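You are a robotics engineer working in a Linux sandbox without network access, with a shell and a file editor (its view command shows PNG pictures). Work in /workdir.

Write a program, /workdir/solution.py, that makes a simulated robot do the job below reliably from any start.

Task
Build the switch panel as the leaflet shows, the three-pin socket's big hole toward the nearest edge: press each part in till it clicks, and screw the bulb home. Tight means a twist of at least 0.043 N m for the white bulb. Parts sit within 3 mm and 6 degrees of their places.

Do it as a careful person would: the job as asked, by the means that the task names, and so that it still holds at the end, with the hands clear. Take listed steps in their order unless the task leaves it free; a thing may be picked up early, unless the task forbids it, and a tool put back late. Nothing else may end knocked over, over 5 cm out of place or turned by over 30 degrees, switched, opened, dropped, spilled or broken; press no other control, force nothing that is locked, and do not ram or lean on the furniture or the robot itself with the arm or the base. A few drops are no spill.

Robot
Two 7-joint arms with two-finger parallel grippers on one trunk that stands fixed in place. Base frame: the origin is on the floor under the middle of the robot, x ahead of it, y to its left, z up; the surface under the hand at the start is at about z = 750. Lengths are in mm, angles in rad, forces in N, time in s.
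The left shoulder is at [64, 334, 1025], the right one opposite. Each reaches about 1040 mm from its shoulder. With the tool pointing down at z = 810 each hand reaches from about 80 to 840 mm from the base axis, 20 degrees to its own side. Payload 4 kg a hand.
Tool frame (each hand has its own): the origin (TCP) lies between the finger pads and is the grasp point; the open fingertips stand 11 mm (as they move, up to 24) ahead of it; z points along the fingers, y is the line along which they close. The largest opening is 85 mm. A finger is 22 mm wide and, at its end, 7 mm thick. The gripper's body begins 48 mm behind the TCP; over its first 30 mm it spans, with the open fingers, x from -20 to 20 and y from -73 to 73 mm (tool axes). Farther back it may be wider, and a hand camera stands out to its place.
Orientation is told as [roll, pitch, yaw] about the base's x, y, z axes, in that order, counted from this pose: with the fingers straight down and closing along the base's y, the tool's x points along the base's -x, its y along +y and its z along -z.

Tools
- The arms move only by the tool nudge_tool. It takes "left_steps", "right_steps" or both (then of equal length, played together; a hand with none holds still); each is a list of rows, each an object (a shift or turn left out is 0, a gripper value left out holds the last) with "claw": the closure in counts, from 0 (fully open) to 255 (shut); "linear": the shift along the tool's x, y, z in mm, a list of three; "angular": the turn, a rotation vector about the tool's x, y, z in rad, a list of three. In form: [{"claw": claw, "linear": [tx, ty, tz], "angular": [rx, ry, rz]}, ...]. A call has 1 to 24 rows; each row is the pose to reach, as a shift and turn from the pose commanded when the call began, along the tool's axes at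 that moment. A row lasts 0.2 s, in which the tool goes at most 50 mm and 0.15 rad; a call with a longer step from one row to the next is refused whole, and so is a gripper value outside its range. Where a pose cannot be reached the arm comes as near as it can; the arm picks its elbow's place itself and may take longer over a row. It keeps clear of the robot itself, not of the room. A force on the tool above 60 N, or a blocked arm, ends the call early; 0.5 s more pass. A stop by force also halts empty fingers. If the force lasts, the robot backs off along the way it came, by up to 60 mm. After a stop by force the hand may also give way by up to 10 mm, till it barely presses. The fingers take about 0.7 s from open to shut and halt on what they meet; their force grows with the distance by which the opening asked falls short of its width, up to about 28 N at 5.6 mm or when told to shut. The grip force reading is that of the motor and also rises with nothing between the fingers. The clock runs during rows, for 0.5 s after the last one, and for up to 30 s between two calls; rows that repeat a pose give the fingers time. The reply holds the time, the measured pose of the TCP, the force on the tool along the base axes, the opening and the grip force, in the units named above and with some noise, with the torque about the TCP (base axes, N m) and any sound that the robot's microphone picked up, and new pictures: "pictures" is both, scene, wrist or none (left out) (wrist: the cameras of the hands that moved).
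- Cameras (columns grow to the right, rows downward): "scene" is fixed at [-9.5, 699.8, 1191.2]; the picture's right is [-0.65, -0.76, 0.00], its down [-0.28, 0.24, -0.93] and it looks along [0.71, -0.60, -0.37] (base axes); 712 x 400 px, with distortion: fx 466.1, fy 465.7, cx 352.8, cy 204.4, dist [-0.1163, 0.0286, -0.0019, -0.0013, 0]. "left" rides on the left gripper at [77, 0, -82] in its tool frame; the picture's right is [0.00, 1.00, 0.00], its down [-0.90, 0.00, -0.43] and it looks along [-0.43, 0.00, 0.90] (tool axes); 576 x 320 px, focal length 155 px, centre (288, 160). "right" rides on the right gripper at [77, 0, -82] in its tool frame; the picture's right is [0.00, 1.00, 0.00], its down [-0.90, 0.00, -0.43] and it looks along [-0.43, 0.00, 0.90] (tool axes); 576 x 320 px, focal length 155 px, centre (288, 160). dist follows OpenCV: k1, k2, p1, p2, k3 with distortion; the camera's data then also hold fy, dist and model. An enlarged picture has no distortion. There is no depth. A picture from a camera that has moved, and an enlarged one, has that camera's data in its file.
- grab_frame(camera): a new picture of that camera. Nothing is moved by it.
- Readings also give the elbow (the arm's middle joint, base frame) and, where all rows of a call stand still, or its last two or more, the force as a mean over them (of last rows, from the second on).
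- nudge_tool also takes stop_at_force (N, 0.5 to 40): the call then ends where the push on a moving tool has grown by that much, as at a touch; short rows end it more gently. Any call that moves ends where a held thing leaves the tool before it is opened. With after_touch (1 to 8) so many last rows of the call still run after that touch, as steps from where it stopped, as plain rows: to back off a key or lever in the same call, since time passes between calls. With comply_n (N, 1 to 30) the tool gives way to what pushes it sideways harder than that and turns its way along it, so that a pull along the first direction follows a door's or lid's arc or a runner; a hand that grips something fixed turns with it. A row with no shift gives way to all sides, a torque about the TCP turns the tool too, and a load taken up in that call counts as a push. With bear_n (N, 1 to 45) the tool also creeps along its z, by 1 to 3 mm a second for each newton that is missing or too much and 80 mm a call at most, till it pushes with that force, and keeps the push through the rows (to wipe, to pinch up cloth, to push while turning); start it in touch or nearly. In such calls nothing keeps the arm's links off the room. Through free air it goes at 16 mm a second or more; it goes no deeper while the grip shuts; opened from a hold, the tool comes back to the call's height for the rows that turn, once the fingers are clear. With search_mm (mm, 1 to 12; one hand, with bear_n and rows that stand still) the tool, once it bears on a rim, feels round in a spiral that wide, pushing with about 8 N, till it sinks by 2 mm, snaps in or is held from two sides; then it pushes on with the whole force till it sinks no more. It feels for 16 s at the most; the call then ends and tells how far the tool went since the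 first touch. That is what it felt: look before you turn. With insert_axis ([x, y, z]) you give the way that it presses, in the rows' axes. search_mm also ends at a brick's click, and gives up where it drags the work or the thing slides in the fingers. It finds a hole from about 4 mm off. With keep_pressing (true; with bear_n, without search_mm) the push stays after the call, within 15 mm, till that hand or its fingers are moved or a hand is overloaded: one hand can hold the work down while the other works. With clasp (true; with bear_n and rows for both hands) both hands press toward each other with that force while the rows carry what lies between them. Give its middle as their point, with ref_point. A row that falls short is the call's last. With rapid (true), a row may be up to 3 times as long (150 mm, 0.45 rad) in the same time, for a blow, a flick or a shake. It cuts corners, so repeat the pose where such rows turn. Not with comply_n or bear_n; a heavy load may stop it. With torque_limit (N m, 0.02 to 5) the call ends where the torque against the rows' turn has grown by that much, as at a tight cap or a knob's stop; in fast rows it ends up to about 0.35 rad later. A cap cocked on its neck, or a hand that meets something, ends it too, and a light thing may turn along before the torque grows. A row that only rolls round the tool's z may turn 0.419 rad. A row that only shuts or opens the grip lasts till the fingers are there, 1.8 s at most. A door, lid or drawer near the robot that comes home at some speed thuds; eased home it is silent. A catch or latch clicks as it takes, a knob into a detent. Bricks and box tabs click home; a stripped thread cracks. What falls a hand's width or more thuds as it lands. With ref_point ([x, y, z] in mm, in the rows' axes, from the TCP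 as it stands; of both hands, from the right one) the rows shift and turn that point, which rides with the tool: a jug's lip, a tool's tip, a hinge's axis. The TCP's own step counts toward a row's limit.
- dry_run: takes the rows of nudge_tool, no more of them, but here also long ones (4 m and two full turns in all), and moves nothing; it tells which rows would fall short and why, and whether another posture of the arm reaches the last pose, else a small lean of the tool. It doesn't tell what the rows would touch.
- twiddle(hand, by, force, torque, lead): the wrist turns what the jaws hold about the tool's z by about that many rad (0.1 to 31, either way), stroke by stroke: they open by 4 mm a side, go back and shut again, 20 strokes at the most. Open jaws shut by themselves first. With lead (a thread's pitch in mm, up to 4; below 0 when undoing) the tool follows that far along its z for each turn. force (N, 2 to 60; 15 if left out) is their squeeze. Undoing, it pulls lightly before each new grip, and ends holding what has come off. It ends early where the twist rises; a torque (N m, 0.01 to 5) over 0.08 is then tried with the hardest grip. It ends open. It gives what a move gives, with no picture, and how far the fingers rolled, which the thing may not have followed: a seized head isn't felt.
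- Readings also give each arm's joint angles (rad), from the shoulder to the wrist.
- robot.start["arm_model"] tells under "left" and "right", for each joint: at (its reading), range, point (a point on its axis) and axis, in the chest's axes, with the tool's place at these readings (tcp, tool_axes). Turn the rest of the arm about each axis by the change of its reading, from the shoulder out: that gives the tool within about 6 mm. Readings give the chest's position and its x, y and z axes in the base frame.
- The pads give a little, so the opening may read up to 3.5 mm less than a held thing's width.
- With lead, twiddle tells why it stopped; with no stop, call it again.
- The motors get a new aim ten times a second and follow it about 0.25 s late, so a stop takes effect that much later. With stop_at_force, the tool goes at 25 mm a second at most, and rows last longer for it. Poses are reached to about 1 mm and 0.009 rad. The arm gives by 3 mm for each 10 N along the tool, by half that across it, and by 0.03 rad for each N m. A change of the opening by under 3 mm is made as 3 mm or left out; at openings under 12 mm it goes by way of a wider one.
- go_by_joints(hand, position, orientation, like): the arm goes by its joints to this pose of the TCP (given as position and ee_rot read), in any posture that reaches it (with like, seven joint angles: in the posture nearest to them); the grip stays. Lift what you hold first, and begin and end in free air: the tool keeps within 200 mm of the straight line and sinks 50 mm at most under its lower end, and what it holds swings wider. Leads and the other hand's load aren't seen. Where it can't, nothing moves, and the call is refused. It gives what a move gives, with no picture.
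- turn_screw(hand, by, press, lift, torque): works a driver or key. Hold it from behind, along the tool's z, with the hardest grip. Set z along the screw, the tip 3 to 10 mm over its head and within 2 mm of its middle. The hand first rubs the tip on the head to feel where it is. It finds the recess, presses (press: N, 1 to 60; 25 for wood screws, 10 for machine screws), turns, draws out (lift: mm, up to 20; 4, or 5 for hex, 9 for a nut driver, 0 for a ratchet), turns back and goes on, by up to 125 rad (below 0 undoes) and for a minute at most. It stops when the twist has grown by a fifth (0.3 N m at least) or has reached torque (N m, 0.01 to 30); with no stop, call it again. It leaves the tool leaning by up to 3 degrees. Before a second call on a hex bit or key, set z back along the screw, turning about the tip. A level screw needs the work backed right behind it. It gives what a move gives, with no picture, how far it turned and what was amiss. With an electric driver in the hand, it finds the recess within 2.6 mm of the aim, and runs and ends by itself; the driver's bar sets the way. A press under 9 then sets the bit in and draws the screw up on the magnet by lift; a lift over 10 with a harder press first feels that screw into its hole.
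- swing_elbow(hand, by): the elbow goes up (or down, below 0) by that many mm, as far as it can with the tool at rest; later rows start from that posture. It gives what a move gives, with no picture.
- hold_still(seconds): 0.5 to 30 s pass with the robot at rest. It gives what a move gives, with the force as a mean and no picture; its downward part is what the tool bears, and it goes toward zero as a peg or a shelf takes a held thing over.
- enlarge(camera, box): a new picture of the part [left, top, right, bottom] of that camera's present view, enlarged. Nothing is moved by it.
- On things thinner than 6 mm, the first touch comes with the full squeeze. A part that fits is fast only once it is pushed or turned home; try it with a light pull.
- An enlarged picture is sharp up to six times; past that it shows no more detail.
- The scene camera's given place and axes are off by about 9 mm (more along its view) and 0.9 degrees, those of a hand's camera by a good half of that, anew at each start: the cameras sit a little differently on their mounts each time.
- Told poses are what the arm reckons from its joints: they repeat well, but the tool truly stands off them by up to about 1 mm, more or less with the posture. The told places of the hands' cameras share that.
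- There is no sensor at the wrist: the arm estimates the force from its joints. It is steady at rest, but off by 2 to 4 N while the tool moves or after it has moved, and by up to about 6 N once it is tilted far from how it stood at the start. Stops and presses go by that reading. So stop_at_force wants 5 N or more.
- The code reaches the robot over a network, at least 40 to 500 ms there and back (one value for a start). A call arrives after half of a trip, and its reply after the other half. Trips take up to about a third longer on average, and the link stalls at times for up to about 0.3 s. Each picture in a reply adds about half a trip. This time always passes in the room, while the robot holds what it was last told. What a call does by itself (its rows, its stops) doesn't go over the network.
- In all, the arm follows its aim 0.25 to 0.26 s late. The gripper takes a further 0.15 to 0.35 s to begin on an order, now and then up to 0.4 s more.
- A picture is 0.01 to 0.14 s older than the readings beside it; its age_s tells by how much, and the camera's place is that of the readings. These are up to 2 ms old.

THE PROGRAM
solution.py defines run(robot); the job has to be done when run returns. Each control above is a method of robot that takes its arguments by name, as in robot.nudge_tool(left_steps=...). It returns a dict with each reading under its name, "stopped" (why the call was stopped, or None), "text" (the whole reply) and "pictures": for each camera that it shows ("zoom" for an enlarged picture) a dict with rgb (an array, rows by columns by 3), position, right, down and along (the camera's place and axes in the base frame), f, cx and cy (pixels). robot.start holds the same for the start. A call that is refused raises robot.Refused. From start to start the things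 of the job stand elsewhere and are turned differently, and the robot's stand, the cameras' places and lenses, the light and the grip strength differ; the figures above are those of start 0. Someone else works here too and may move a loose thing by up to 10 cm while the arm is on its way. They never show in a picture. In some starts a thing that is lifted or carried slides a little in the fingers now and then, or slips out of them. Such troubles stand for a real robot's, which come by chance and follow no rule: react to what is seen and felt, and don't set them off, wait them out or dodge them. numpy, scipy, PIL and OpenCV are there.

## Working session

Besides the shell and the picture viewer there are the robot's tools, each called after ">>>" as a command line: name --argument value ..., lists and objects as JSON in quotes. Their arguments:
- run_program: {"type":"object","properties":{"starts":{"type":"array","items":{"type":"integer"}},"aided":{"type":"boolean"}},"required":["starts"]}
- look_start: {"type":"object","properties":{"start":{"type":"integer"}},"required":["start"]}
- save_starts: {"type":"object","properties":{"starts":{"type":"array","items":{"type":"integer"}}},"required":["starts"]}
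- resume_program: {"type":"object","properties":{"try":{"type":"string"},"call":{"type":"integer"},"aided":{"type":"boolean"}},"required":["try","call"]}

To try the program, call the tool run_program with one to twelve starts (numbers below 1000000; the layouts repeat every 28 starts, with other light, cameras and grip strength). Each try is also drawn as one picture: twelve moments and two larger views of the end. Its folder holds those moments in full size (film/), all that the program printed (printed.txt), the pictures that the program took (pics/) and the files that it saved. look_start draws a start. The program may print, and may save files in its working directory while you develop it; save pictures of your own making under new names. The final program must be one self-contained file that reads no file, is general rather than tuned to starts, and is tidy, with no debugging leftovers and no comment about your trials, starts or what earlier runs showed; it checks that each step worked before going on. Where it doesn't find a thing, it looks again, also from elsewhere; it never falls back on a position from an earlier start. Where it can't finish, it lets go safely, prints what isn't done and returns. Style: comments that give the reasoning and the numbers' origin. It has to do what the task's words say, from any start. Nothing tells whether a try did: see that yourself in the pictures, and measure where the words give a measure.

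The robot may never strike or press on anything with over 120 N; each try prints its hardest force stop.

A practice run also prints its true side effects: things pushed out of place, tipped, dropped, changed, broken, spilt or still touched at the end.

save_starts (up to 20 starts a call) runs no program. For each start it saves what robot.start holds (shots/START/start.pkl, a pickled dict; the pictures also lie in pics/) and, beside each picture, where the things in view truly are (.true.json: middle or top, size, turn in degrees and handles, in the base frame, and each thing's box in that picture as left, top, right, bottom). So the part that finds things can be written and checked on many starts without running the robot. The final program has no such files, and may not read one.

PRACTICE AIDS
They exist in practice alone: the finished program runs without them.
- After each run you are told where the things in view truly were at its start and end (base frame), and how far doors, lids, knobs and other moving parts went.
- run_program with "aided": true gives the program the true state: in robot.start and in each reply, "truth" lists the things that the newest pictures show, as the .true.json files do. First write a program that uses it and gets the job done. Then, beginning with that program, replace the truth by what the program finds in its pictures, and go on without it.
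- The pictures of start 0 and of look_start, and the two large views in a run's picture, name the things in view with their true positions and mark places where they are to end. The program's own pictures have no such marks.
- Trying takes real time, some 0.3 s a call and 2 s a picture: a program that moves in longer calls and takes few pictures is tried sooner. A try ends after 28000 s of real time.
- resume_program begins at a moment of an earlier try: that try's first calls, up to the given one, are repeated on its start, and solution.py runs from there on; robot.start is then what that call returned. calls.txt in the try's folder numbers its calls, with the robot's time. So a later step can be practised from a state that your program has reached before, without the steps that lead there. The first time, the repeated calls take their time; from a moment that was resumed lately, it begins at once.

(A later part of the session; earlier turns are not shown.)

```bash
cd /workdir && ls && wc -l src/* dev/* && cat dev/mk.sh dev/dbg.py
```

```text
dev
pics
runs
shots
solution.py
src
start0
view
      170 src/10_geom.py
      185 src/20_models.py
       33 src/25_colours.py
      228 src/30_vision.py
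      192 src/35_find.py
       70 src/40_kin.py
      101 src/45_room.py
      144 src/50_arm.py
      145 src/60_plan.py
      347 src/70_job.py
        2 dev/alld.sh
       48 dev/base.py
       24 dev/d1.py
       16 dev/d2.py
       15 dev/d3.py
       93 dev/dbg.py
       39 dev/e1.py
       48 dev/e2.py
       43 dev/e3.py
       48 dev/e4.py
       39 dev/e5.py
       33 dev/e6.py
        2 dev/e7.py
        3 dev/ed.py
       10 dev/found0.pkl
       13 dev/found1.pkl
       12 dev/found10.pkl
        5 dev/found11.pkl
       11 dev/found12.pkl
        8 dev/found13.pkl
       14 dev/found14.pkl
        8 dev/found15.pkl
        5 dev/found16.pkl
        5 dev/found17.pkl
        9 dev/found18.pkl
       10 dev/found19.pkl
       12 dev/found2.pkl
       12 dev/found20.pkl
        8 dev/found21.pkl
        9 dev/found22.pkl
       10 dev/found23.pkl
        3 dev/found24.pkl
        8 dev/found25.pkl
       12 dev/found26.pkl
       10 dev/found27.pkl
        6 dev/found3.pkl
       12 dev/found4.pkl
       13 dev/found5.pkl
        6 dev/found6.pkl
        6 dev/found7.pkl
        9 dev/found8.pkl
       10 dev/found9.pkl
       15 dev/g1.py
       14 dev/g19.pkl
        5 dev/h1.py
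       15 dev/k.py
       95 dev/kin_old.py
       26 dev/lib.py
     9722 dev/log19.pkl
    14272 dev/log19b.pkl
       10 dev/m1.py
       18 dev/m2.py
       20 dev/m3.py
       12 dev/m4.py
       69 dev/meas.py
        1 dev/mk.sh
       15 dev/mont.py
        2 dev/mount19.pkl
       43 dev/p1.py
        8 dev/pal0.py
       44 dev/pm.py
       14 dev/r1.py
       23 dev/rect.py
        4 dev/res.sh
        0 dev/room0.pkl
        0 dev/room1.pkl
        1 dev/room10.pkl
        2 dev/room11.pkl
        0 dev/room12.pkl
        0 dev/room13.pkl
        2 dev/room14.pkl
        1 dev/room15.pkl
        1 dev/room16.pkl
        1 dev/room17.pkl
        2 dev/room18.pkl
        0 dev/room19.pkl
        1 dev/room2.pkl
        1 dev/room20.pkl
        2 dev/room21.pkl
        1 dev/room22.pkl
        0 dev/room23.pkl
        2 dev/room24.pkl
        0 dev/room25.pkl
        1 dev/room26.pkl
        1 dev/room27.pkl
        0 dev/room3.pkl
        1 dev/room4.pkl
        0 dev/room5.pkl
        2 dev/room6.pkl
        1 dev/room7.pkl
        2 dev/room8.pkl
        0 dev/room9.pkl
        6 dev/show.py
       18 dev/st.py
       10 dev/summ.py
      476 dev/summ.txt
       18 dev/summ2.py
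       36 dev/train.py
      103 dev/xb.py
    27463 total
cd /workdir; cat src/*.py "$@" > solution.py; python3 -c "import ast;ast.parse(open('solution.py').read())"


# ======== DEV ONLY ========
import pickle,time,traceback,os,base64,zlib,sys
np.set_printoptions(precision=1,suppress=True,linewidth=200)
class D: calls=0;n=0;t=0;job=None;on=True;reply=None;views=[];low=[]
class Rob:
    def __init__(s,r): s.r=r;s.start=r.start;s.Refused=r.Refused
    def __getattr__(s,name):
        f=getattr(s.r,name)
        def g(**k):
            r=f(**k);D.calls+=1
            if 'time' in r: D.t=r['time'];D.reply=r
            odd=[l for l in r['text'].split('\n') if not l.startswith(('left_','right_','time','chest','picture','truth','left joints allow','right joints allow')) and l.strip()]
            if (name!='enlarge' and (odd or name!='nudge_tool')) or 'heard' in r['text']: print('      #%d %s'%(D.calls,name),' / '.join(odd).replace('the force on the tool changed by as much as was asked; the commanded pose now lies on the row\'s line, as far along as the tool got','force')[:400])
            return r
        return g
def _ov(view,solids,T,others,T0):
    im=np.clip(view.rgb,0,255).astype('u1')[...,::-1].copy()
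    s=outline_samples(view,solids,T,list(others),300)
    if s is not None:
        for u in view.project(s[0]): cv2.circle(im,(int(u[0]*16-8),int(u[1]*16-8)),9,(255,0,255),-1,cv2.LINE_AA,4)
    return im
_fit=fit
def fit(views,solids,T,others=(),*a,**k):
    T1,q=_fit(views,solids,T,others,*a,**k)
    who=sys._getframe(1).f_code.co_name
    if who=='<listcomp>': who=sys._getframe(2).f_code.co_name
    if who not in('rate','find_panel'):
        D.n+=1;d=np.r_[T1[:3,3]-T[:3,3],Rotation.from_matrix(T1[:3,:3]@T[:3,:3].T).as_rotvec()*57.3]
        print('    fit%d %s q %.2f'%(D.n,who,q),T1[:3,3],d)
        cv2.imwrite('f%03d.jpg'%D.n,_ov(views[0],solids,T1,others,T))
    return T1,q
_line=Arm.line
def line(s,goal,step,**o):
    r=_line(s,goal,step,**o)
    if (o and (r or step<=5)) or step<=3: print('    line #%d %s'%(D.calls,o.get('stop_at_force','')),'z %.1f err'%s.pose[2,3],(s.pose-goal)[:3,3],'%.1f deg'%(57.3*gap(s.pose,goal)[1]),'F',np.array(D.reply[s.name+'_force']),'w',s.opening)
    return r
Arm.line=line
def _ln(T): return '%d%s'%(np.degrees(angle_between(T[:3,2],-Z)),'v' if T[2,0]<-.05 else '')
_take=Job.take
def take(s,m,slack):
    print('  t=%.0f #%d'%(D.t,D.calls),m.part.kind.name,m.arm.name,m.part.pose[:3,3],_ln(m.part.pose@m.grip.pose),'>',_ln(m.goal@m.grip.pose),m.place[1] if m.place else m.goal[:3,3],'w',m.grip.width,'short %.1f cost %.1f'%(m.short,m.cost),'askew'*m.grip.askew,'slack',slack)
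    return _take(s,m,slack)
Job.take=take
_press=Job.press
def press(s,part,seat,force):
    a=_press(s,part,seat,force);print('    pressed',force,a.name,_ln(a.pose));return a
Job.press=press
_fp=find_parts
def find_parts(views,wanted,known,allowed,earlier):
    F=_fp(views,wanted,known,allowed,earlier);miss=list(wanted)
    for k,T,sc in F: miss.remove(k)
    print('  SURVEY #%d'%D.calls,len(F),'missing',[k.name for k in miss],'low',[(k.name,T[:3,3].round().tolist(),round(float(sc),2)) for k,T,sc in F if sc<0.45 or T[2,3]>772])
    D.found=F;return F
_survey=Job.survey
def survey(s):
    old=list(s.loose);_survey(s);save_state(s)
    if old: print('  NEW',[(p.kind.name,p.pose[:3,3].round().tolist(),round(float(p.pose[2,2]),2)) for p in s.loose if not any(q.kind is p.kind and gap(p.pose,q.pose)[0]<6 for q in old)])
Job.survey=survey
_fn=Job.fit_next
def fit_next(s):
    _fn(s);save_state(s)
Job.fit_next=fit_next
KINDS={k.name:k for k in KIT}
def save_state(j):
    st=dict(model=MODEL,panel=j.panel,top=np.packbits(j.top),clutter=(j.clutter-TABLE).round().astype('i2'),todo=[(k.name,a) for k,a in j.todo],seated=[(k.name,T) for k,T in j.seated],
      loose=[(p.kind.name,p.pose,p.doubt,p.squared) for p in j.loose],arms=[(a.lens,a.f,a.size,a.mount,a.gains) for a in j.arms],calls=D.calls)
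    open('state%03d.pkl'%D.calls,'wb').write(zlib.compress(pickle.dumps(st)))
_Job=Job
def make_job(robot):
    global MODEL
    if 'STATE' not in globals():
        MODEL=robot.start['arm_model'];return _Job(Rob(robot)),False
    st=pickle.loads(zlib.decompress(base64.b64decode(STATE)));MODEL=st['model'];r=Rob(robot);r.start=dict(robot.start)
    r.start['arm_model']=MODEL;r.start['pictures']={h:dict(position=[0,0,0],right=X,down=Y,along=Z,f=1,rgb=np.zeros((3,3,3))) for h in('left','right')};r.start['text']=''
    if 'left_position' not in r.start:
        q=robot.hold_still(seconds=0.5);q.pop('pictures',None);q['text']='';r.start.update(q);st['calls']+=1
    j=_Job(r);j.panel=st['panel'];j.top=np.unpackbits(st['top'])[:GROUND[...,0].size].reshape(GROUND.shape[:2])>0;j.clutter=(st['clutter']+TABLE).astype('f4')
    j.todo=[(KINDS[k],a) for k,a in st['todo']];j.seated=[(KINDS[k],T) for k,T in st['seated']]
    for k,T,l,q in st['loose']: p=Part(KINDS[k],T);p.doubt=l;p.squared=q;j.loose.append(p)
    for a,v in zip(j.arms,st['arms']): a.lens,a.f,a.size,a.mount,a.gains=v
    D.calls=st['calls'];return j,True
_run=run
def run(robot):
    global Job
    j,resumed=make_job(robot);t0=time.time();Job=lambda r:j
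    if resumed:
        def skip():
            del j.survey
        j.survey=skip
    if 'hook' in globals(): hook(j)
    _run(robot);print('real %.0f'%(time.time()-t0));print('.'*int(globals().get('PAD_OUT',0)))
```

```bash
cd /workdir && cat src/10_geom.py src/20_models.py src/25_colours.py
```

```text
import re
from collections import namedtuple
from contextlib import suppress
from functools import lru_cache
from itertools import chain, product

import cv2
import numpy as np
from scipy import ndimage
from scipy.spatial import ConvexHull
from scipy.spatial.transform import Rotation

# ----------------------------------------------------------------------------------------------
# Poses: 4 x 4 matrices, in mm
# ----------------------------------------------------------------------------------------------

X, Y, Z = np.eye(3)


def pose(place=(0, 0, 0), axes=None):
    T = np.eye(4)
    T[:3, 3] = place
    if axes is not None:
        T[:3, :3] = axes
    return T


def turn(vector):
    """The pose that turns by a rotation vector."""
    return pose(axes=cv2.Rodrigues(np.array(vector, float))[0])


def twist(six):
    """The pose made of a shift (first three) and a rotation vector (last three)."""
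    return pose(six[:3]) @ turn(six[3:])


def untwist(T):
    return np.r_[T[:3, 3], Rotation.from_matrix(T[:3, :3]).as_rotvec()]


def inverse(T):
    out = np.zeros_like(T)
    out[..., :3, :3] = np.swapaxes(T[..., :3, :3], -1, -2)
    out[..., :3, 3] = -np.einsum("...ij,...j->...i", out[..., :3, :3], T[..., :3, 3])
    out[..., 3, 3] = 1
    return out


def apply(T, points):
    return np.asarray(points, float) @ T[:3, :3].T + T[:3, 3]


def shifted(T, by):
    """T moved by a vector of the base frame."""
    out = T.copy()
    out[..., :3, 3] += by
    return out


def unit(v):
    return v / np.maximum(np.linalg.norm(v, axis=-1, keepdims=True), 1e-9)


def angle_between(a, b):
    return np.arccos(np.clip(np.sum(unit(a) * unit(b), axis=-1), -1, 1))


def gap(A, B):
    """Distance (mm) and angle (rad) between two poses."""
    six = untwist(inverse(A) @ B)
    return np.linalg.norm(six[:3]), np.linalg.norm(six[3:])


# ----------------------------------------------------------------------------------------------
# Shapes: every thing is a few convex solids, each of one colour
# ----------------------------------------------------------------------------------------------

class Solid:
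    """The convex hull of some points. A mark is a film on a face: a hole or a screw head. Of a
    sunk mark (a cut-out) only the near rim is sharp, as one sees the lit wall under the far one.
    A mark at the bottom of a countersink shows through so many mm of what is round it."""

    def __init__(self, points, colour, mark=False, sunk=False, through=0.0):
        hull = ConvexHull(points)
        self.colour, self.mark, self.sunk, self.through = colour, mark, sunk, through
        self.points = hull.points[hull.vertices]
        self.low, self.high = self.points.min(0), self.points.max(0)
        self.centre = (self.low + self.high) / 2
        self.radius = np.linalg.norm(self.points - self.centre, axis=1).max()
        self.planes, face = np.unique(hull.equations.round(5) + 0.0, axis=0, return_inverse=True)
        edges = np.array([(*np.delete(hull.simplices[i], k), face[i], face[j])
                          for i, others in enumerate(hull.neighbors)
                          for k, j in enumerate(others) if i < j and face[i] != face[j]])
        self.ends, self.sides = hull.points[edges[:, :2]], edges[:, 2:]

    def depth(self, origin, rays):
        """How far each unit ray goes from origin till it meets the solid (inf if it misses)."""
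        out = np.full(len(rays), np.inf)
        to_centre = self.centre - origin
        near = np.flatnonzero(to_centre @ to_centre - (rays @ to_centre) ** 2 <= self.radius ** 2)
        if len(near):
            slope = rays[near] @ self.planes[:, :3].T
            slope[slope == 0] = 1e-12
            t = -(self.planes[:, :3] @ origin + self.planes[:, 3]) / slope
            enter = np.where(slope < 0, t, -np.inf).max(1)
            hit = (enter < np.where(slope > 0, t, np.inf).min(1)) & (enter > 0)
            out[near[hit]] = enter[hit] - self.through
        return out

    def outline(self, eye):
        """The edges that bound the solid as seen from eye."""
        facing = self.planes[:, :3] @ eye + self.planes[:, 3] > 0
        ends = self.ends[facing[self.sides[:, 0]] != facing[self.sides[:, 1]]]
        if self.sunk:
            middle = ends.mean(1)
            ends = ends[np.sum((middle - self.centre)[:, :2] * (eye - middle)[:, :2], axis=1) > 0]
        return ends


def oblong(width, length, radius=0.0, at=(0, 0)):
    """The outline of a rectangle with round corners; a circle if the radius is half of both."""
    steps = 1 if radius <= 0 else 4 if radius < 4 else 7 if radius < 12 else 11
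    a = np.linspace(0, np.pi / 2, steps)
    corner = np.c_[width / 2 - radius * (1 - np.cos(a)), length / 2 - radius * (1 - np.sin(a))]
    return np.concatenate([corner * s for s in ((1, 1), (-1, 1), (-1, -1), (1, -1))]) + at


def ring(outline, z):
    return np.c_[outline, np.full(len(outline), z)]


def slab(colour, width, length, z0, z1, radius=0.0, bevel=(0, 0), at=(0, 0), **kind):
    """An upright prism with round corners whose lower and upper rims are bevelled."""
    levels = ((z0, bevel[0]), (z0 + bevel[0], 0), (z1 - bevel[1], 0), (z1, bevel[1]))
    return Solid(np.concatenate([ring(oblong(width - 2 * b, length - 2 * b, max(radius - b, 0), at), z)
                                 for z, b in levels]), colour, **kind)


def rod(colour, diameter, z0, z1, bevel=(0, 0), at=(0, 0), **kind):
    return slab(colour, diameter, diameter, z0, z1, diameter / 2, bevel, at, **kind)


def lathe(colour, profile, at=(0, 0)):
    """A solid of revolution from (z, diameter) pairs."""
    return Solid(np.concatenate([ring(oblong(d, d, d / 2, at), z) for z, d in profile]), colour)


def spot(colour, diameter, z, at=(0, 0), through=0.0):
    return rod(colour, diameter, z, z + 0.05, at=at, mark=True, through=through)


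def cut_out(width, length, z, at):
    return slab("dark", width, length, z, z + 0.05, at=at, mark=True, sunk=True)


def cast(scene, eye, rays):
    """For rays from eye into a scene of (solids, pose) pairs: the depth of the first hit, the number
    of the pair that is hit there (-1 if none) and the number of its colour."""
    depth = np.full(len(rays), np.inf)
    body, colour = np.full(len(rays), -1), np.full(len(rays), -1)
    for number, (solids, T) in enumerate(scene):
        origin, local = apply(inverse(T), eye), rays @ T[:3, :3]
        for solid in solids:
            d = solid.depth(origin, local)
            nearer = d < depth
            if nearer.any():
                depth[nearer], body[nearer], colour[nearer] = d[nearer], number, COLOURS.index(solid.colour)
    return depth, body, colour


# ----------------------------------------------------------------------------------------------
# The kit and the gripper. All sizes were measured in the hand cameras' pictures.
# ----------------------------------------------------------------------------------------------

PAD = 11.0          # half a finger's width
TABLE = 750.0       # the level of the top, as the task tells it
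PANEL_HEIGHT = 42.0


def tip(opening):
    """How far the fingertips stand ahead of the TCP: they swing on links 57.5 mm long."""
    return np.sqrt(57.5 ** 2 - (opening / 2 - 5.7) ** 2) - 33


def claw(opening):
    """The closure in counts that gives this opening."""
    return int(np.interp(opening, [0, 85], [255, 0]))


def gripper_boxes(opening):
    """Boxes (low corner, high corner) round the hand's front and round its back, in the tool's frame."""
    half, t = opening / 2, tip(opening)
    finger = [((-PAD, half, t - 38), (PAD, half + 7.5, t)), ((-PAD, half, t - 45), (PAD, half + 14, t - 8))]
    links = [((-15, half, t - 62), (15, half + 34, t - 44)), ((-20, 15, -100), (20, 75, -52))]
    finger, links = ([box for low, high in boxes for box in (
        (low, high), ((low[0], -high[1], low[2]), (high[0], -low[1], high[2])))] for boxes in (finger, links))
    palm, wrist = ((-20, -40, -100), (20, 40, -48)), ((-38, -38, -340), (38, 38, -97))
    fittings = [((62, -15, -122), (92, 15, -85)), ((-58, -15, -128), (-36, 15, -83)), ((35, -46, -176), (79, 46, -137))]
    return np.array(finger + links + [palm], float), np.array([wrist] + fittings, float)


def box_points(low, high, spacing):
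    """Points on a box's faces."""
    grid = np.stack(np.meshgrid(*(np.linspace(a, b, 1 + int(np.ceil((b - a) / spacing))) for a, b in zip(low, high))), -1)
    return grid[np.any((grid == low) | (grid == high), axis=-1)]


@lru_cache(None)
def gripper_points(opening):
    """Points on the front of the hand, close together, and on its back, farther apart."""
    return [np.concatenate([box_points(*box, spacing) for box in boxes]).astype(np.float32)
            for boxes, spacing in zip(gripper_boxes(opening), (13, 27))]


@lru_cache(None)
def gripper_solids(opening):
    """The parts of the hand that its own camera sees: fingers, links and palm."""
    return [Solid(box_points(low - 0.5, high + 0.5, 200), "dark") for low, high in gripper_boxes(opening)[0]]


def grips(centre, closing, width, depths, leans, floor=-np.inf, cost=0.0):
    """Ways to hold a part at centre with the fingers closing along one direction: the tool leans about
    that line (degrees from the part's -z, or from its -x), with the camera on either side, and the tips
    reach some depths past the centre. No finger may go under the part's level floor."""
    closing = np.array(closing, float)
    for lean, depth, side in product(np.radians(leans), depths, (1, -1)):
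        along = apply(turn(closing * lean), -X if closing[2] else -Z)
        axes = np.array([np.cross(side * closing, along), side * closing, along]).T
        if centre[2] + depth * along[2] - PAD * abs(axes[2, 0]) >= floor:
            yield Grip(pose(centre + along * (depth - tip(width)), axes), np.array(centre, float), width,
                       cost + 0.08 * (max(depths) - depth))


def round_grips(z, width, depths, leans, floor=-np.inf, cost=0.0, turns=range(0, 180, 15)):
    for a in np.radians(turns):
        yield from grips((0, 0, z), (-np.sin(a), np.cos(a), 0), width, depths, leans, floor, cost)


def resting(solids, up):
    """The pose of a part on a top at level 0, with this direction of it upward."""
    axis = np.cross(up, Z) if up[0] or up[1] else Y
    T = turn(unit(axis) * angle_between(np.array(up, float), Z))
    points = apply(T, np.concatenate([solid.points for solid in solids]))
    return shifted(T, -np.r_[(points.min(0) + points.max(0))[:2] / 2, points[:, 2].min()])


Grip = namedtuple("Grip", "pose centre width cost askew", defaults=[False])


class Kind:
    """A kind of part. Its origin is the middle of the face that it is seated on, with z out of the panel
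    and y along its length. It looks the same after 1 / turns of a turn, and goes depth mm into its place.
    It can be set down with one of the directions steady upward, and may also have fallen on one of other.
    presses are (level, direction, opening) for the fingertips that push it home, the best first: side by
    side across the way in which it tips most easily."""

    def __init__(self, name, solids, turns, depth, steady, other, holds, presses):
        self.name, self.solids, self.turns, self.depth = name, solids, turns, depth
        self.colour = solids[0].colour
        self.points = np.concatenate([solid.points for solid in solids])
        self.middle = (self.points.min(0) + self.points.max(0)) / 2
        self.steady = [resting(solids, up) for up in steady]
        self.rests = self.steady + [resting(solids, up) for up in other]
        self.grips = list(chain(*holds))
        # A leaning finger presses with its corner, so that is what goes over the part's middle.
        self.presses = [g._replace(pose=shifted(g.pose, np.sign(round(g.pose[2, 0], 3)) * PAD * g.pose[:3, 0]))
                        for rank, (level, direction, opening) in enumerate(presses)
                        for g in grips((0, 0, level), direction, opening, [0], range(-50, 51, 10), cost=0.6 * rank)]


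ANY, FROM_ABOVE, ACROSS = range(0, 360, 10), range(-40, 41, 10), (*range(-40, 41, 10), *range(140, 221, 10))


def module(name, colour, width, body, fittings, turns=2, top=8.0):
    """A plate 57 mm long with two screws, on a dark body that snaps into the panel. On its side it rests
    on the plate's edge and the body's."""
    solids = [slab(colour, width, 57, 0, 8, 2.7, (0.8, 0.8)), slab("dark", *body, -16, 0, 1, (2, 0)),
              *(spot("dark", 4.5, 8.2, (0, y)) for y in (-23.5, 23.5)), *fittings]
    side, end = (1, 0, (width - body[0]) / 28), (0, 1, (57 - body[1]) / 28)
    holds = [grips((0, 0, 4), Y, 57, (3.2, 6), ANY), grips((0, 0, 4), X, width, (1, 3.2, 6), ANY, cost=0.1)]
    presses = [(8, Y, 36), (top, X, 0) if width < 45 else (8, X, 24)]
    if width < 45:
        holds.append(grips((0, 0, top / 2 - 8), Z, top + 16, [3], ACROSS, cost=0.6))
    ends = [end] if turns == 2 else [end, (0, -1, end[2]), (-1, 0, side[2])]
    return Kind(name, solids, turns, 16, [Z, side], [-Z, *ends], holds, presses)


def pin(diameter, at):
    return lathe("brass", [(-13, 0.3 * diameter), (-13 + 0.15 * diameter, 0.72 * diameter),
                           (-13 + diameter / 2, diameter), (0, diameter)], at)


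def black_body():
    def rim(z, inset):
        half = np.array([(8, 20), (18, -2), (18, -13), (13, -18)]) - inset * np.array([(.7, 1), (1, .2), (1, -.4), (.4, -1)])
        return ring(np.r_[half, half * (-1, 1)], z)
    return Solid(np.r_[rim(0, 1.2), rim(1.2, 0), rim(18.5, 0), rim(21, 2.5)], "dark")


SMALL_PINS, BIG_PIN = ((-9.5, -8), (9.5, -8)), (0, 11)
SWITCH = module("white switch", "white", 24, (18.5, 35.4), [slab("white", 14, 25, 8, 13.8)], top=13.5)
LAMP = module("red indicator", "red", 24, (18.5, 35.4), [slab("red", 16, 27, 8, 13, 2, (0, 1))], top=13)
TWO_PIN = module("two-pin socket", "beige", 24, (18.5, 35.4), [spot("dark", 5.7, 8, (0, y)) for y in (-9.5, 9.5)])
THREE_PIN = module("three-pin socket", "beige", 40, (33.8, 39.8),
                   [spot("dark", 7.6, 8, BIG_PIN), *(spot("dark", 5.6, 8, at) for at in SMALL_PINS)], turns=1)
REGULATOR = module("fan regulator", "grey", 48, (39.7, 39.7), [rod("steel", 5.6, 8, 19, (0, 1))])
FUSE = Kind("fuse", [slab("white", 24, 60, 0, 9, 3, (1.6, 1.6)), slab("white", 16.5, 38, 9, 23, 4.4, (1.7, 1.7)),
                     *(slab("brass", 15, 4.3, -11, 0, 0, (1.4, 0), (0, y)) for y in (-20, 20))],
            2, 11, [Z, X], [-Z, (1, 0, -0.27)],
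            [grips((0, 0, 4.5), Y, 60, (3.5, 6), ANY), grips((0, 0, 17), X, 16.5, (2, 5), FROM_ABOVE, 10, 0.2),
             grips((0, 0, 11.5), Z, 23, [3], ACROSS, cost=0.8)], [(23, X, 0), (23, Y, 0)])
HOLDER = Kind("batten holder", [rod("brown", 53.5, 0, 8.8, (0.4, 0.4)), slab("dark", 29, 29, -12, 0, 1, (1.5, 0)),
                                rod("brown", 37.8, 8.8, 32, (0, 1)), spot("dark", 26.7, 30.2, through=4.5)],
              4, 12, [Z], [-Z, (1, 0, -0.35), (1, 0, 1)],
              [round_grips(21, 37.8, (3, 8), FROM_ABOVE, 10), round_grips(4.4, 53.5, [5], range(50, 311, 20), cost=0.5)],
              [(32, X, 25), (32, Y, 25)])
KNOB = Kind("blue knob", [rod("blue", 28, 0, 17, (0.3, 2.3)), spot("dark", 6.5, -0.05)], 24, 9, [Z, X], [-Z],
            [round_grips(8, 28, [3], FROM_ABOVE), round_grips(8, 28, [3], range(50, 311, 20), turns=[0, 90])],
            [(17, X, 0), (17, Y, 0)])
GREEN_PLUG = Kind("green plug", [slab("green", 18, 36, 0, 22, 9, (2.6, 2.6)), pin(4.9, (0, -9.5)), pin(4.9, (0, 9.5))],
                  2, 13, [X], [Z, -Z],
                  [grips((0, 0, 11), Y, 36, (2, 5), ANY), grips((0, 0, 11), X, 18, [5], ANY),
                   round_grips(11, 35, [2], ACROSS + tuple(range(50, 140, 10)) + tuple(range(230, 320, 10)),
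                               cost=0.6, turns=[-18, 18])], [(22, X, 0), (22, Y, 0)])
BLACK_PLUG = Kind("black plug", [black_body(), spot("white", 5, 21.2), pin(7, BIG_PIN), *(pin(4.9, at) for at in SMALL_PINS)],
                  1, 13, [Z, Y], [-Z, X, -X, (0.91, -0.41, 0), (-0.91, -0.41, 0)],
                  [grips((0, 1, 11), Y, 38, [5], ANY), grips((0, -5, 11), X, 36, [5], ANY, cost=0.1)],
                  [(21, X, 0), (21, Y, 0)])
BALL, BULB_MIDDLE = 45.0, 51.0   # the bulb's width, and from the tip of its cap to the middle of its ball
PITCH, THREAD = 3.6, 7.2         # from where it rests on the holder's thread, it goes down by two turns
BULB = Kind("bulb", [lathe("white", [(20.7, 25.7)] + [(BULB_MIDDLE + 22.5 * np.sin(a), 45 * np.cos(a))
                                                      for a in np.radians(np.arange(-30, 90, 10))]),
                     lathe("steel", [(0, 14), (3, 25.6), (20.7, 25.6)])],
            24, 11.3, [(1, 0, 0.21)], [], [round_grips(BULB_MIDDLE, 45, [9], ANY), grips((0, 0, 12), Y, 25.6, [5], range(50, 140, 10), cost=1.0),
             *(grips((0, 0, BULB_MIDDLE), (0, np.cos(a), np.sin(a)), 45, [9], ANY, cost=0.6) for a in (-.7, -.35, .35, .7))], [])

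# The leaflet's steps in their order: each part with its place in the panel's frame, whose origin is the
# middle of the top. The big hole of the three-pin socket is its +y, toward the near long edge.
UPPER_ROW, LOWER_ROW = 42, -46
STEPS = [[(FUSE, (x, UPPER_ROW, 13)) for x in (-146, -104, -62)],
         [(THREE_PIN, (-10, UPPER_ROW, 0))],
         [(HOLDER, (126, UPPER_ROW, 0)), (REGULATOR, (52, UPPER_ROW, 0))],
         [(SWITCH, (x, LOWER_ROW, 0)) for x in range(-145, 56, 40)],
         [(TWO_PIN, (140, LOWER_ROW, 0)), (LAMP, (95, LOWER_ROW, 0))],
         [(KNOB, (52, UPPER_ROW, 9))],
         [(GREEN_PLUG, (140, LOWER_ROW, 8)), (BLACK_PLUG, (-10, UPPER_ROW, 8))],
         [(BULB, (126, UPPER_ROW, 20.7))]]
KIT = [kind for step in STEPS for kind, _ in step]
CUT_OUTS = {SWITCH: (19.4, 36.2), LAMP: (19.4, 36.2), TWO_PIN: (19.4, 36.2), THREE_PIN: (34.6, 40.6),
            REGULATOR: (40.5, 40.5), HOLDER: (30, 30)}
PANEL = [slab("olive", 340, 180, -7, 0, 1), slab("brown", 340, 180, -PANEL_HEIGHT, -7, 1),
         *(cut_out(*CUT_OUTS[kind], 0, at[:2]) for kind, at in chain(*STEPS) if kind in CUT_OUTS),
         *(slab("white", 27.8, 65.8, 0, 13, 3, (0, 1), at[:2]) for _, at in STEPS[0]),
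         *(slab("dark", 16.1, 5.2, 13, 13.05, at=(at[0], at[1] + y), mark=True) for _, at in STEPS[0] for y in (-20, 20))]

# ----------------------------------------------------------------------------------------------
# Colours
# ----------------------------------------------------------------------------------------------

COLOURS = ["wood", "olive", "white", "beige", "grey", "steel", "dark", "brown", "red", "green", "blue", "brass"]
WOOD, OLIVE = (136, 106, 72), (148, 135, 81)
# The mean and the spread of each colour's tones, lit and in shade, measured in pictures that were
# balanced to give the table the colour WOOD. The spreads are widened for other cameras and light.
PALETTE = [("wood", (0.245, -0.345, 4.68), (0.025, 0.04, 0.2)), ("wood", (0.23, -0.31, 4.25), (0.03, 0.05, 0.3)),
           ("olive", (0.09, -0.46, 4.9), (0.025, 0.055, 0.2)),
           ("white", (0.07, -0.115, 5.32), (0.025, 0.035, 0.16)), ("white", (0.105, -0.155, 4.9), (0.03, 0.045, 0.22)),
           ("beige", (0.105, -0.24, 5.33), (0.02, 0.035, 0.14)), ("beige", (0.14, -0.28, 4.95), (0.025, 0.04, 0.2)),
           ("grey", (0.06, -0.065, 4.88), (0.025, 0.03, 0.18)), ("steel", (0.11, -0.17, 4.7), (0.05, 0.07, 0.35)),
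           ("dark", (0.1, -0.11, 4.0), (0.035, 0.04, 0.2)), ("dark", (0.16, -0.17, 3.4), (0.08, 0.08, 0.35)),
           ("brown", (0.45, -0.42, 3.8), (0.07, 0.08, 0.3)), ("brown", (0.38, -0.27, 4.1), (0.06, 0.06, 0.25)),
           ("red", (1.1, -0.12, 3.95), (0.2, 0.12, 0.3)), ("green", (-0.6, -0.57, 4.7), (0.16, 0.1, 0.3)),
           ("blue", (-0.3, 0.46, 4.45), (0.12, 0.12, 0.3)), ("brass", (0.32, -0.85, 4.6), (0.08, 0.2, 0.35))]


def likenesses():
    """How far a pixel taken for one colour (columns) counts as another (rows): shade and the light that
    the table throws back make the pale ones alike, and the dark ones."""
    table = np.eye(len(COLOURS), dtype=np.float32)
    for names, share in ((("white", "beige", "grey", "steel"), 0.7), (("dark", "brown"), 0.7)):
        for a, b in product(names, repeat=2):
            table[COLOURS.index(a), COLOURS.index(b)] = 1 if a == b else share
    # Black plastic glints grey.
    table[COLOURS.index("dark"), [COLOURS.index("grey"), COLOURS.index("steel")]] = 0.45
    return table


ALIKE = likenesses()
```

```bash
cd /workdir && cat src/70_job.py
```

```text
# ----------------------------------------------------------------------------------------------
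# The job
# ----------------------------------------------------------------------------------------------

class Job:
    def __init__(self, robot):
        self.robot = robot
        self.arms = [Arm(robot, "left"), Arm(robot, "right")]
        self.todo = list(chain(*STEPS))
        self.panel, self.top, self.clutter = None, None, TABLE + 60
        self.seated, self.loose = [], []   # (kind, pose in the panel's frame) pairs, and Parts

    def fixed(self):
        if self.panel is None:
            return []
        return [(PANEL, self.panel)] + [(kind.solids, self.panel @ T) for kind, T in self.seated]

    def things(self, without=None):
        return self.fixed() + [(part.kind.solids, part.pose) for part in self.loose if part is not without]

    def heights(self, without=None):
        return Heights(self.things(without), self.clutter)

    def clicks(self):
        return sum(arm.clicks for arm in self.arms)

    def go(self, arm, goal, closure=None):
        """Move an arm while the other is out of the way."""
        heights = self.heights()
        for other in self.arms:
            if other is not arm:
                other.park(heights)
        arm.travel(goal, heights, closure)

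    # ---- Looking -----------------------------------------------------------------------------

    def survey(self):
        """Find the panel, the loose parts and the clutter."""
        wide, close = [], []
        for arm in sorted(self.arms, key=Arm.parked):
            for station, (x, y, _, middles) in zip(arm.stations[::-1], STATIONS[::-1]):
                self.go(arm, station, 0)
                wide.append((arm, arm.look((x, y * arm.side, TABLE), 1000)))
                close += [(arm, arm.look((middle, min(y, 370) * arm.side, TABLE), 330)) for middle in middles]
        views = [view for _, view in wide + close]
        if self.panel is None:
            self.calibrate(wide + close, find_panel(views))
        else:
            self.check_panel(views)
        wood, self.top = find_table(views)
        leaflets = find_leaflets(wood, self.top, self.panel)
        allowed = self.top & (leaflets == 0) & (np.abs(GROUND[..., 1]) < 640)
        found = find_parts([view for _, view in close], [kind for kind, _ in self.todo], self.fixed(), allowed, self.loose)
        self.loose = [Part(kind, T) for kind, T, _ in found]
        self.clutter = find_clutter(views, self.things(), self.top, leaflets)

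    def calibrate(self, views, panel):
        """Close views of the panel with the hand turned far to either side tell a camera's shift on its
        mount from the panel's place."""
        middle, views = panel[:3, 3], list(views)
        for arm in self.arms:
            for yaw in (np.pi - 1.2, np.pi + 1.2):
                tool = leaning((0, 0, 0), 0.3 * unit((middle - arm.kinematics.shoulder)[:2]), yaw)
                self.go(arm, shifted(tool, middle - apply(tool @ arm.lens, 230 * Z)))
                views.append((arm, arm.look(middle, 320)))
        self.panel, mounts = calibrate([[view for owner, view in views if owner is arm] for arm in self.arms], panel)
        for arm, mount in zip(self.arms, mounts):
            arm.mount = mount

    def check_panel(self, views):
        """See whether the panel stands where it did, and else find it anew."""
        for _ in range(2):
            T, quality = fit(best_views(views, self.panel[:3, 3]), PANEL, self.panel, self.fixed()[1:],
                             (5, 5, 0.01, 1e-4, 1e-4, 0.03), reach=5)
            self.panel = T if quality > 0.5 else find_panel(views, self.seated)
            if quality > 0.5:
                return

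    def see_part(self, arm, part):
        """Correct a part's pose from a close look."""
        view = arm.look(apply(part.pose, part.kind.middle), 110)
        off, spin = 4 * part.doubt, 0.01 if part.kind is HOLDER else 0.12 * part.doubt
        T, quality = fit([view], part.kind.solids, part.pose, self.things(part),
                         (off, off, 0.7, 0.02, 0.02, spin), reach=off)
        if quality < 0.4:
            raise Trouble(f"the {part.kind.name} isn't where it was seen")
        part.pose = T

    def see_square(self, part):
        """The holder's square body stands under its round flange, so its turn shows only in a low view:
        from 60 degrees off the vertical, 5 of its 12 mm are in sight."""
        middle, heights = part.pose[:3, 3] - 6 * Z, self.heights(part)
        tool = leaning((0, 0, 0), (0.6, 0), 0)
        tool = shifted(tool, -apply(tool @ self.arms[0].lens, 215 * Z))
        poses = [pose(middle) @ turn(Z * k * np.pi / 12) for k in range(24)]
        sight = np.linspace(0.15, 1, 40)[:, None] * apply(tool @ self.arms[0].lens, 0 * Z)
        hidden = heights.over(heights.wide, np.array(poses), sight) < 0
        arm, tool, _ = best_hold(self.arms, [Grip(tool, None, 85, 0)], poses, self.heights(), 0, 5 * hidden[:, None])
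        self.go(arm, tool, 0)
        self.see_part(arm, part)
        view = arm.look(part.pose[:3, 3], 65)
        fits = [fit([view], HOLDER.solids[1:2], part.pose @ turn(Z * k * np.pi / 12), [(HOLDER.solids[:1], part.pose)],
                    (0.4, 0.4, 0.4, 0.005, 0.005, 0.2), reach=2) for k in range(6)]
        T, _ = max(fits, key=lambda f: f[1])
        part.pose, part.squared = pose(part.pose[:3, 3], T[:3, :3]), True

    def see_held(self, arm, kind, held):
        """The pose of a part in the tool's frame, and how well it fits. Mostly it sits as it was taken. But it
        may have slid along the pads or turned between them: such a pose counts if it fits clearly better."""
        view, axes = arm.look(apply(arm.pose @ held, kind.middle), 95), arm.pose[:3, :3]
        T, quality = fit([view], kind.solids, arm.pose @ held, self.fixed(), (1, 1, 1, 0.015, 0.015, 0.015), axes, 2)
        for x, z, a in [(0, 0, 0), (0, 5, 0), (5, 0, 0), (-5, 0, 0), (0, -5, 0), (0, 0, 0.25), (0, 0, -0.25)]:
            other, better = fit([view], kind.solids, arm.pose @ twist((x, 0, z, 0, a, 0)) @ held, self.fixed(),
                                (2.5, 1, 2.5, 0.02, 0.1, 0.02), axes, 4)
            if better > quality + 0.12:
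                T, quality = other, better
            if quality > 0.6:
                break
        return (inverse(arm.pose) @ T, quality) if quality > 0.25 else (held, 0.0)

    def see_panel(self, arm, seat, others):
        """The panel's pose as this camera sees it from here. What error the camera has is then the same for
        the panel and for the part in the hand."""
        view = arm.look((self.panel @ seat)[:3, 3], 190)
        T, quality = fit([view], PANEL, self.panel, self.fixed()[1:] + others,
                         (3, 3, 1.5, 0.006, 0.006, 0.015), reach=4, count=500)
        if quality < 0.4:
            raise Trouble("the panel isn't where it was seen")
        return T

    def see_seated(self, arm, part, seat):
        """How high over its seat a part stands."""
        kind = part.kind
        goal = self.see_panel(arm, seat, [(kind.solids, part.pose)]) @ seat
        view = arm.look(apply(goal, kind.middle), 100)
        T, quality = fit([view], kind.solids, shifted(goal, (part.pose - goal)[2, 3] * Z), self.fixed(),
                         (0.5, 0.5, 4, 0.05, 0.05, 0.01), reach=5)
        if quality < 0.4:
            raise Trouble(f"the {kind.name} isn't in its place")
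        return (T - goal)[2, 3]

    # ---- Handling ----------------------------------------------------------------------------

    def check_held(self, move):
        """The pads give by up to 3.5 mm; an askew grip's width is only roughly known."""
        less, more = (12, 8) if move.grip.askew else (4.5, 3)
        if not -less < move.arm.opening - move.grip.width < more:
            raise Trouble(f"the {move.part.kind.name} isn't in the fingers")

    def take(self, move, slack):
        """Take a part up. Gives its pose in the tool's frame."""
        arm, part, grip = move.arm, move.part, move.grip
        self.go(arm, shifted(part.pose @ grip.pose, HOVER * Z), claw(grip.width + slack))
        self.see_part(arm, part)
        tool = part.pose @ grip.pose
        arm.tried += [tool, move.goal @ grip.pose]
        arm.line(shifted(tool, 28 * Z), 20)
        if arm.line(tool, 5, stop_at_force=9) and arm.pose[2, 3] > tool[2, 3] + 2.5:
            raise Trouble(f"the fingers met something over the {part.kind.name}")
        # The glass gets some 18 N, the rest the whole grip.
        arm.grip(claw(grip.width - 4) if part.kind is BULB else SHUT)
        self.check_held(move)
        held = inverse(arm.pose) @ part.pose
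        held[1, 3] -= apply(held, grip.centre)[1]   # the fingers bring it to their middle
        arm.load, arm.source = apply(held, part.kind.points), arm.pose
        self.loose.remove(part)
        if arm.rise(30, stop_at_force=20):
            raise Trouble(f"the {part.kind.name} doesn't come up")
        self.check_held(move)
        return held

    def set_down(self, move, held, slack):
        arm, part = move.arm, move.part
        self.go(arm, shifted(move.goal @ inverse(held), 35 * Z))
        self.check_held(move)
        if not move.grip.askew:
            held, _ = self.see_held(arm, part.kind, held)
        if gap(inverse(held), move.grip.pose)[1] > 0.3:
            raise Trouble(f"the {part.kind.name} has turned in the fingers")
        tool = move.goal @ inverse(held)
        if arm.line(shifted(tool, 9 * Z), 14, stop_at_force=9):
            raise Trouble(f"there is no room for the {part.kind.name}")
        arm.line(shifted(tool, -2 * Z), 3, stop_at_force=6)
        part.pose, part.doubt = shifted(move.goal, (arm.pose - tool)[:3, 3] * (1, 1, 0)), 3.0 if move.grip.askew else 1.3
        self.loose.append(part)
        arm.let_go(slack)

    def insert(self, move, held, seat):
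        """Bring a part over its seat and into it, as far as the hand has room, and let go."""
        arm, kind = move.arm, move.part.kind
        self.go(arm, shifted(move.goal @ inverse(held), (kind.depth + 35) * Z))
        # The holder's turn can't be seen in the hand, so it is tried a little to either side as well.
        for spin in (0, 0.1, -0.1) if kind is HOLDER else (0, 0, 0):
            self.check_held(move)
            held, quality = self.see_held(arm, kind, held)
            if not quality or gap(inverse(held), move.grip.pose)[1] > 0.3:
                raise Trouble(f"the {kind.name} doesn't sit in the fingers as it should")
            if kind is THREE_PIN and self.see_held(arm, kind, held @ turn(Z * np.pi))[1] > quality + 0.05:
                raise Trouble("the three-pin socket's big hole would be on the wrong side")
            goal = self.see_panel(arm, seat, [(kind.solids, arm.pose @ held)]) @ seat
            tool = goal @ turn(Z * spin) @ inverse(held)

            def height():
                return (arm.pose - tool)[2, 3]

            if not arm.line(shifted(tool, (kind.depth + 5) * Z), 12, stop_at_force=12):
                arm.settle(shifted(tool, (kind.depth + 3) * Z))
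                # A part that stands on the rim is pushed no harder than the arm's give makes of these 8 mm.
                arm.line(shifted(tool, max(kind.depth - 8, move.short - 1) * Z), 3, stop_at_force=14)
                if height() > kind.depth - 2.5:
                    arm.rows([arm.pose] * 2, bear_n=10, search_mm=3, insert_axis=(-arm.pose[2, :3]).tolist())
                self.check_held(move)
                if height() < kind.depth - 2.5:
                    break
            arm.rise(kind.depth + 35 - height())
        else:
            raise Trouble(f"the {kind.name} doesn't go into its place")
        if kind.presses and not move.short:
            arm.line(shifted(arm.pose, -(kind.depth + 14) * Z), 4, stop_at_force=24)
        else:
            arm.line(shifted(arm.pose, min(move.short - 2 - height(), 0) * Z), 3, stop_at_force=7)
        # It counts as loose, and as high as it may stand, till it is known to be fast.
        move.part.pose = shifted(move.goal, max(height(), 0) * Z)
        self.loose.append(move.part)
        arm.let_go(10)

    def press(self, part, seat, force):
        """Push a part home with the fingertips. Gives the arm that did it."""
        kind = part.kind
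        arm, tool, grip = best_hold(self.arms, kind.presses, seats(kind, self.panel @ seat), self.heights(part), 0)
        self.go(arm, shifted(tool, 45 * Z), claw(grip.width))
        tool = self.see_panel(arm, seat, [(kind.solids, part.pose)]) @ inverse(self.panel) @ tool
        if not arm.line(shifted(tool, (kind.depth + 2) * Z), 15, stop_at_force=12):
            # The arm gives by up to 0.8 mm for each newton.
            arm.line(shifted(tool, -0.9 * force * Z), 5, stop_at_force=force)
        arm.rise(50)
        return arm

    def fasten(self, part, seat, clicks):
        """Press a part till there has been a click. With none, it must be seen home after the hardest push."""
        for force in (32, 40, 40):
            if self.clicks() == clicks:
                arm = self.press(part, seat, force)
        if self.clicks() == clicks and self.see_seated(arm, part, seat) > 1.0:
            raise Trouble(f"the {part.kind.name} doesn't click home")

    def screw(self, bulb, seat):
        """Turn the bulb in by its ball till it is tight and is seen to have gone down the whole thread."""
        arm, tool, hover = over_ball(self.arms, apply(self.panel @ seat, BULB_MIDDLE * Z))
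        tight = False
        for _ in range(5):
            self.go(arm, hover, claw(BALL + 20))
            height = self.see_seated(arm, bulb, seat)
            bulb.pose = shifted(self.panel @ seat, height * Z)
            if tight and height < 1.5 - THREAD:
                return
            goal = shifted(self.see_panel(arm, seat, [(BULB.solids, bulb.pose)]) @ inverse(self.panel) @ tool, height * Z)
            arm.line(goal, 6, stop_at_force=9)
            arm.settle(goal)
            # It is run down with a light twist. The last is over twice the 0.043 N m that are asked for,
            # as a tool that is a little off the bulb's axis spends some of it on rubbing.
            for torque in (0.065, 0.1, 0.1, 0.1):
                reply = self.robot.twiddle(hand=arm.name, by=20, force=15, torque=torque, lead=PITCH)
                tight = "rose" in (arm.read(reply) or "") and torque > 0.08 and reply["fingers rolled"] < 0.1
                if tight:
                    break
            bulb.pose = shifted(bulb.pose, (arm.pose - goal)[2, 3] * Z)
            arm.grip(claw(BALL + 20))
            arm.line(hover, 15)
        raise Trouble("the bulb doesn't screw home")

    # ---- The steps ---------------------------------------------------------------------------

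    def next_move(self):
        """The next move for the first part that is still to go in, and how much wider the fingers open."""
        kind = self.todo[0][0]
        parts = [part for part in self.loose if part.kind is kind]
        if not parts:
            raise Trouble(f"no {kind.name} is to be seen")
        if kind is HOLDER and parts[0].pose[2, 2] > 0.95 and not parts[0].squared:
            self.see_square(parts[0])
        places = [place for place in self.todo if place[0] is kind]
        for slack in (16, 8):
            move = plan(self.arms, parts, places, self.panel, self.heights, self.top, slack)
            if np.isfinite(move.cost):
                return move, slack
        return plan_rough(self.arms, parts[0], self.heights(parts[0]), self.top), 10

    def fetch(self):
        """Take up the next part, by way of the table if need be, with a grip that suits its place."""
        for _ in range(6):
            move, slack = self.next_move()
            held = self.take(move, slack)
            if move.place:
                return move, held
            self.set_down(move, held, slack)
        raise Trouble(f"the {move.part.kind.name} can't be turned the right way")

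    def fit_next(self):
        """Bring the next part to its place and make it fast."""
        place, clicks = self.todo[0], self.clicks()
        seat, part = pose(place[1]), next((part for part in self.loose if part.kind is BULB), None)
        # A bulb that stands in its holder already may be on the thread, so it is not pulled out again.
        if not (place[0] is BULB and part and gap(part.pose, self.panel @ seat)[0] < THREAD + 3):
            move, held = self.fetch()
            place, part, seat = move.place, move.part, inverse(self.panel) @ move.goal
            self.insert(move, held, seat)
        if part.kind is BULB:
            self.screw(part, seat)
        else:
            self.fasten(part, seat, clicks)
        self.loose.remove(part)
        self.seated.append((part.kind, seat))
        self.todo.remove(place)
        for arm in self.arms:
            arm.tried = []

    def clear_hands(self):
        """Put back what a hand holds, down to a touch, and take both hands away."""
        for arm in self.arms:
            if arm.load is not None and arm.opening > 6:
                with suppress(Trouble):
                    self.go(arm, shifted(arm.source, 25 * Z))
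                arm.line(shifted(arm.pose, (arm.source[2, 3] - 2 - arm.pose[2, 3]) * Z), 3, stop_at_force=7)
            if not arm.parked() and arm.pose[2, 3] < STATION_LEVEL - 100:
                arm.let_go(10)


def run(robot):
    job, setbacks, surveyed = Job(robot), 0, False
    while job.todo and setbacks < 8:
        try:
            if not surveyed:
                job.survey()
                surveyed = True
            job.fit_next()
            setbacks = 0
        except (Trouble, robot.Refused) as trouble:
            print("Looking again:", trouble)
            job.clear_hands()
            setbacks, surveyed = setbacks + 1, False
    for arm in sorted(job.arms, key=Arm.parked):
        with suppress(Trouble, robot.Refused):
            arm.park(job.heights())
    print("Not done: " + ", ".join(kind.name for kind, _ in job.todo) if job.todo else "The panel is built.")
```

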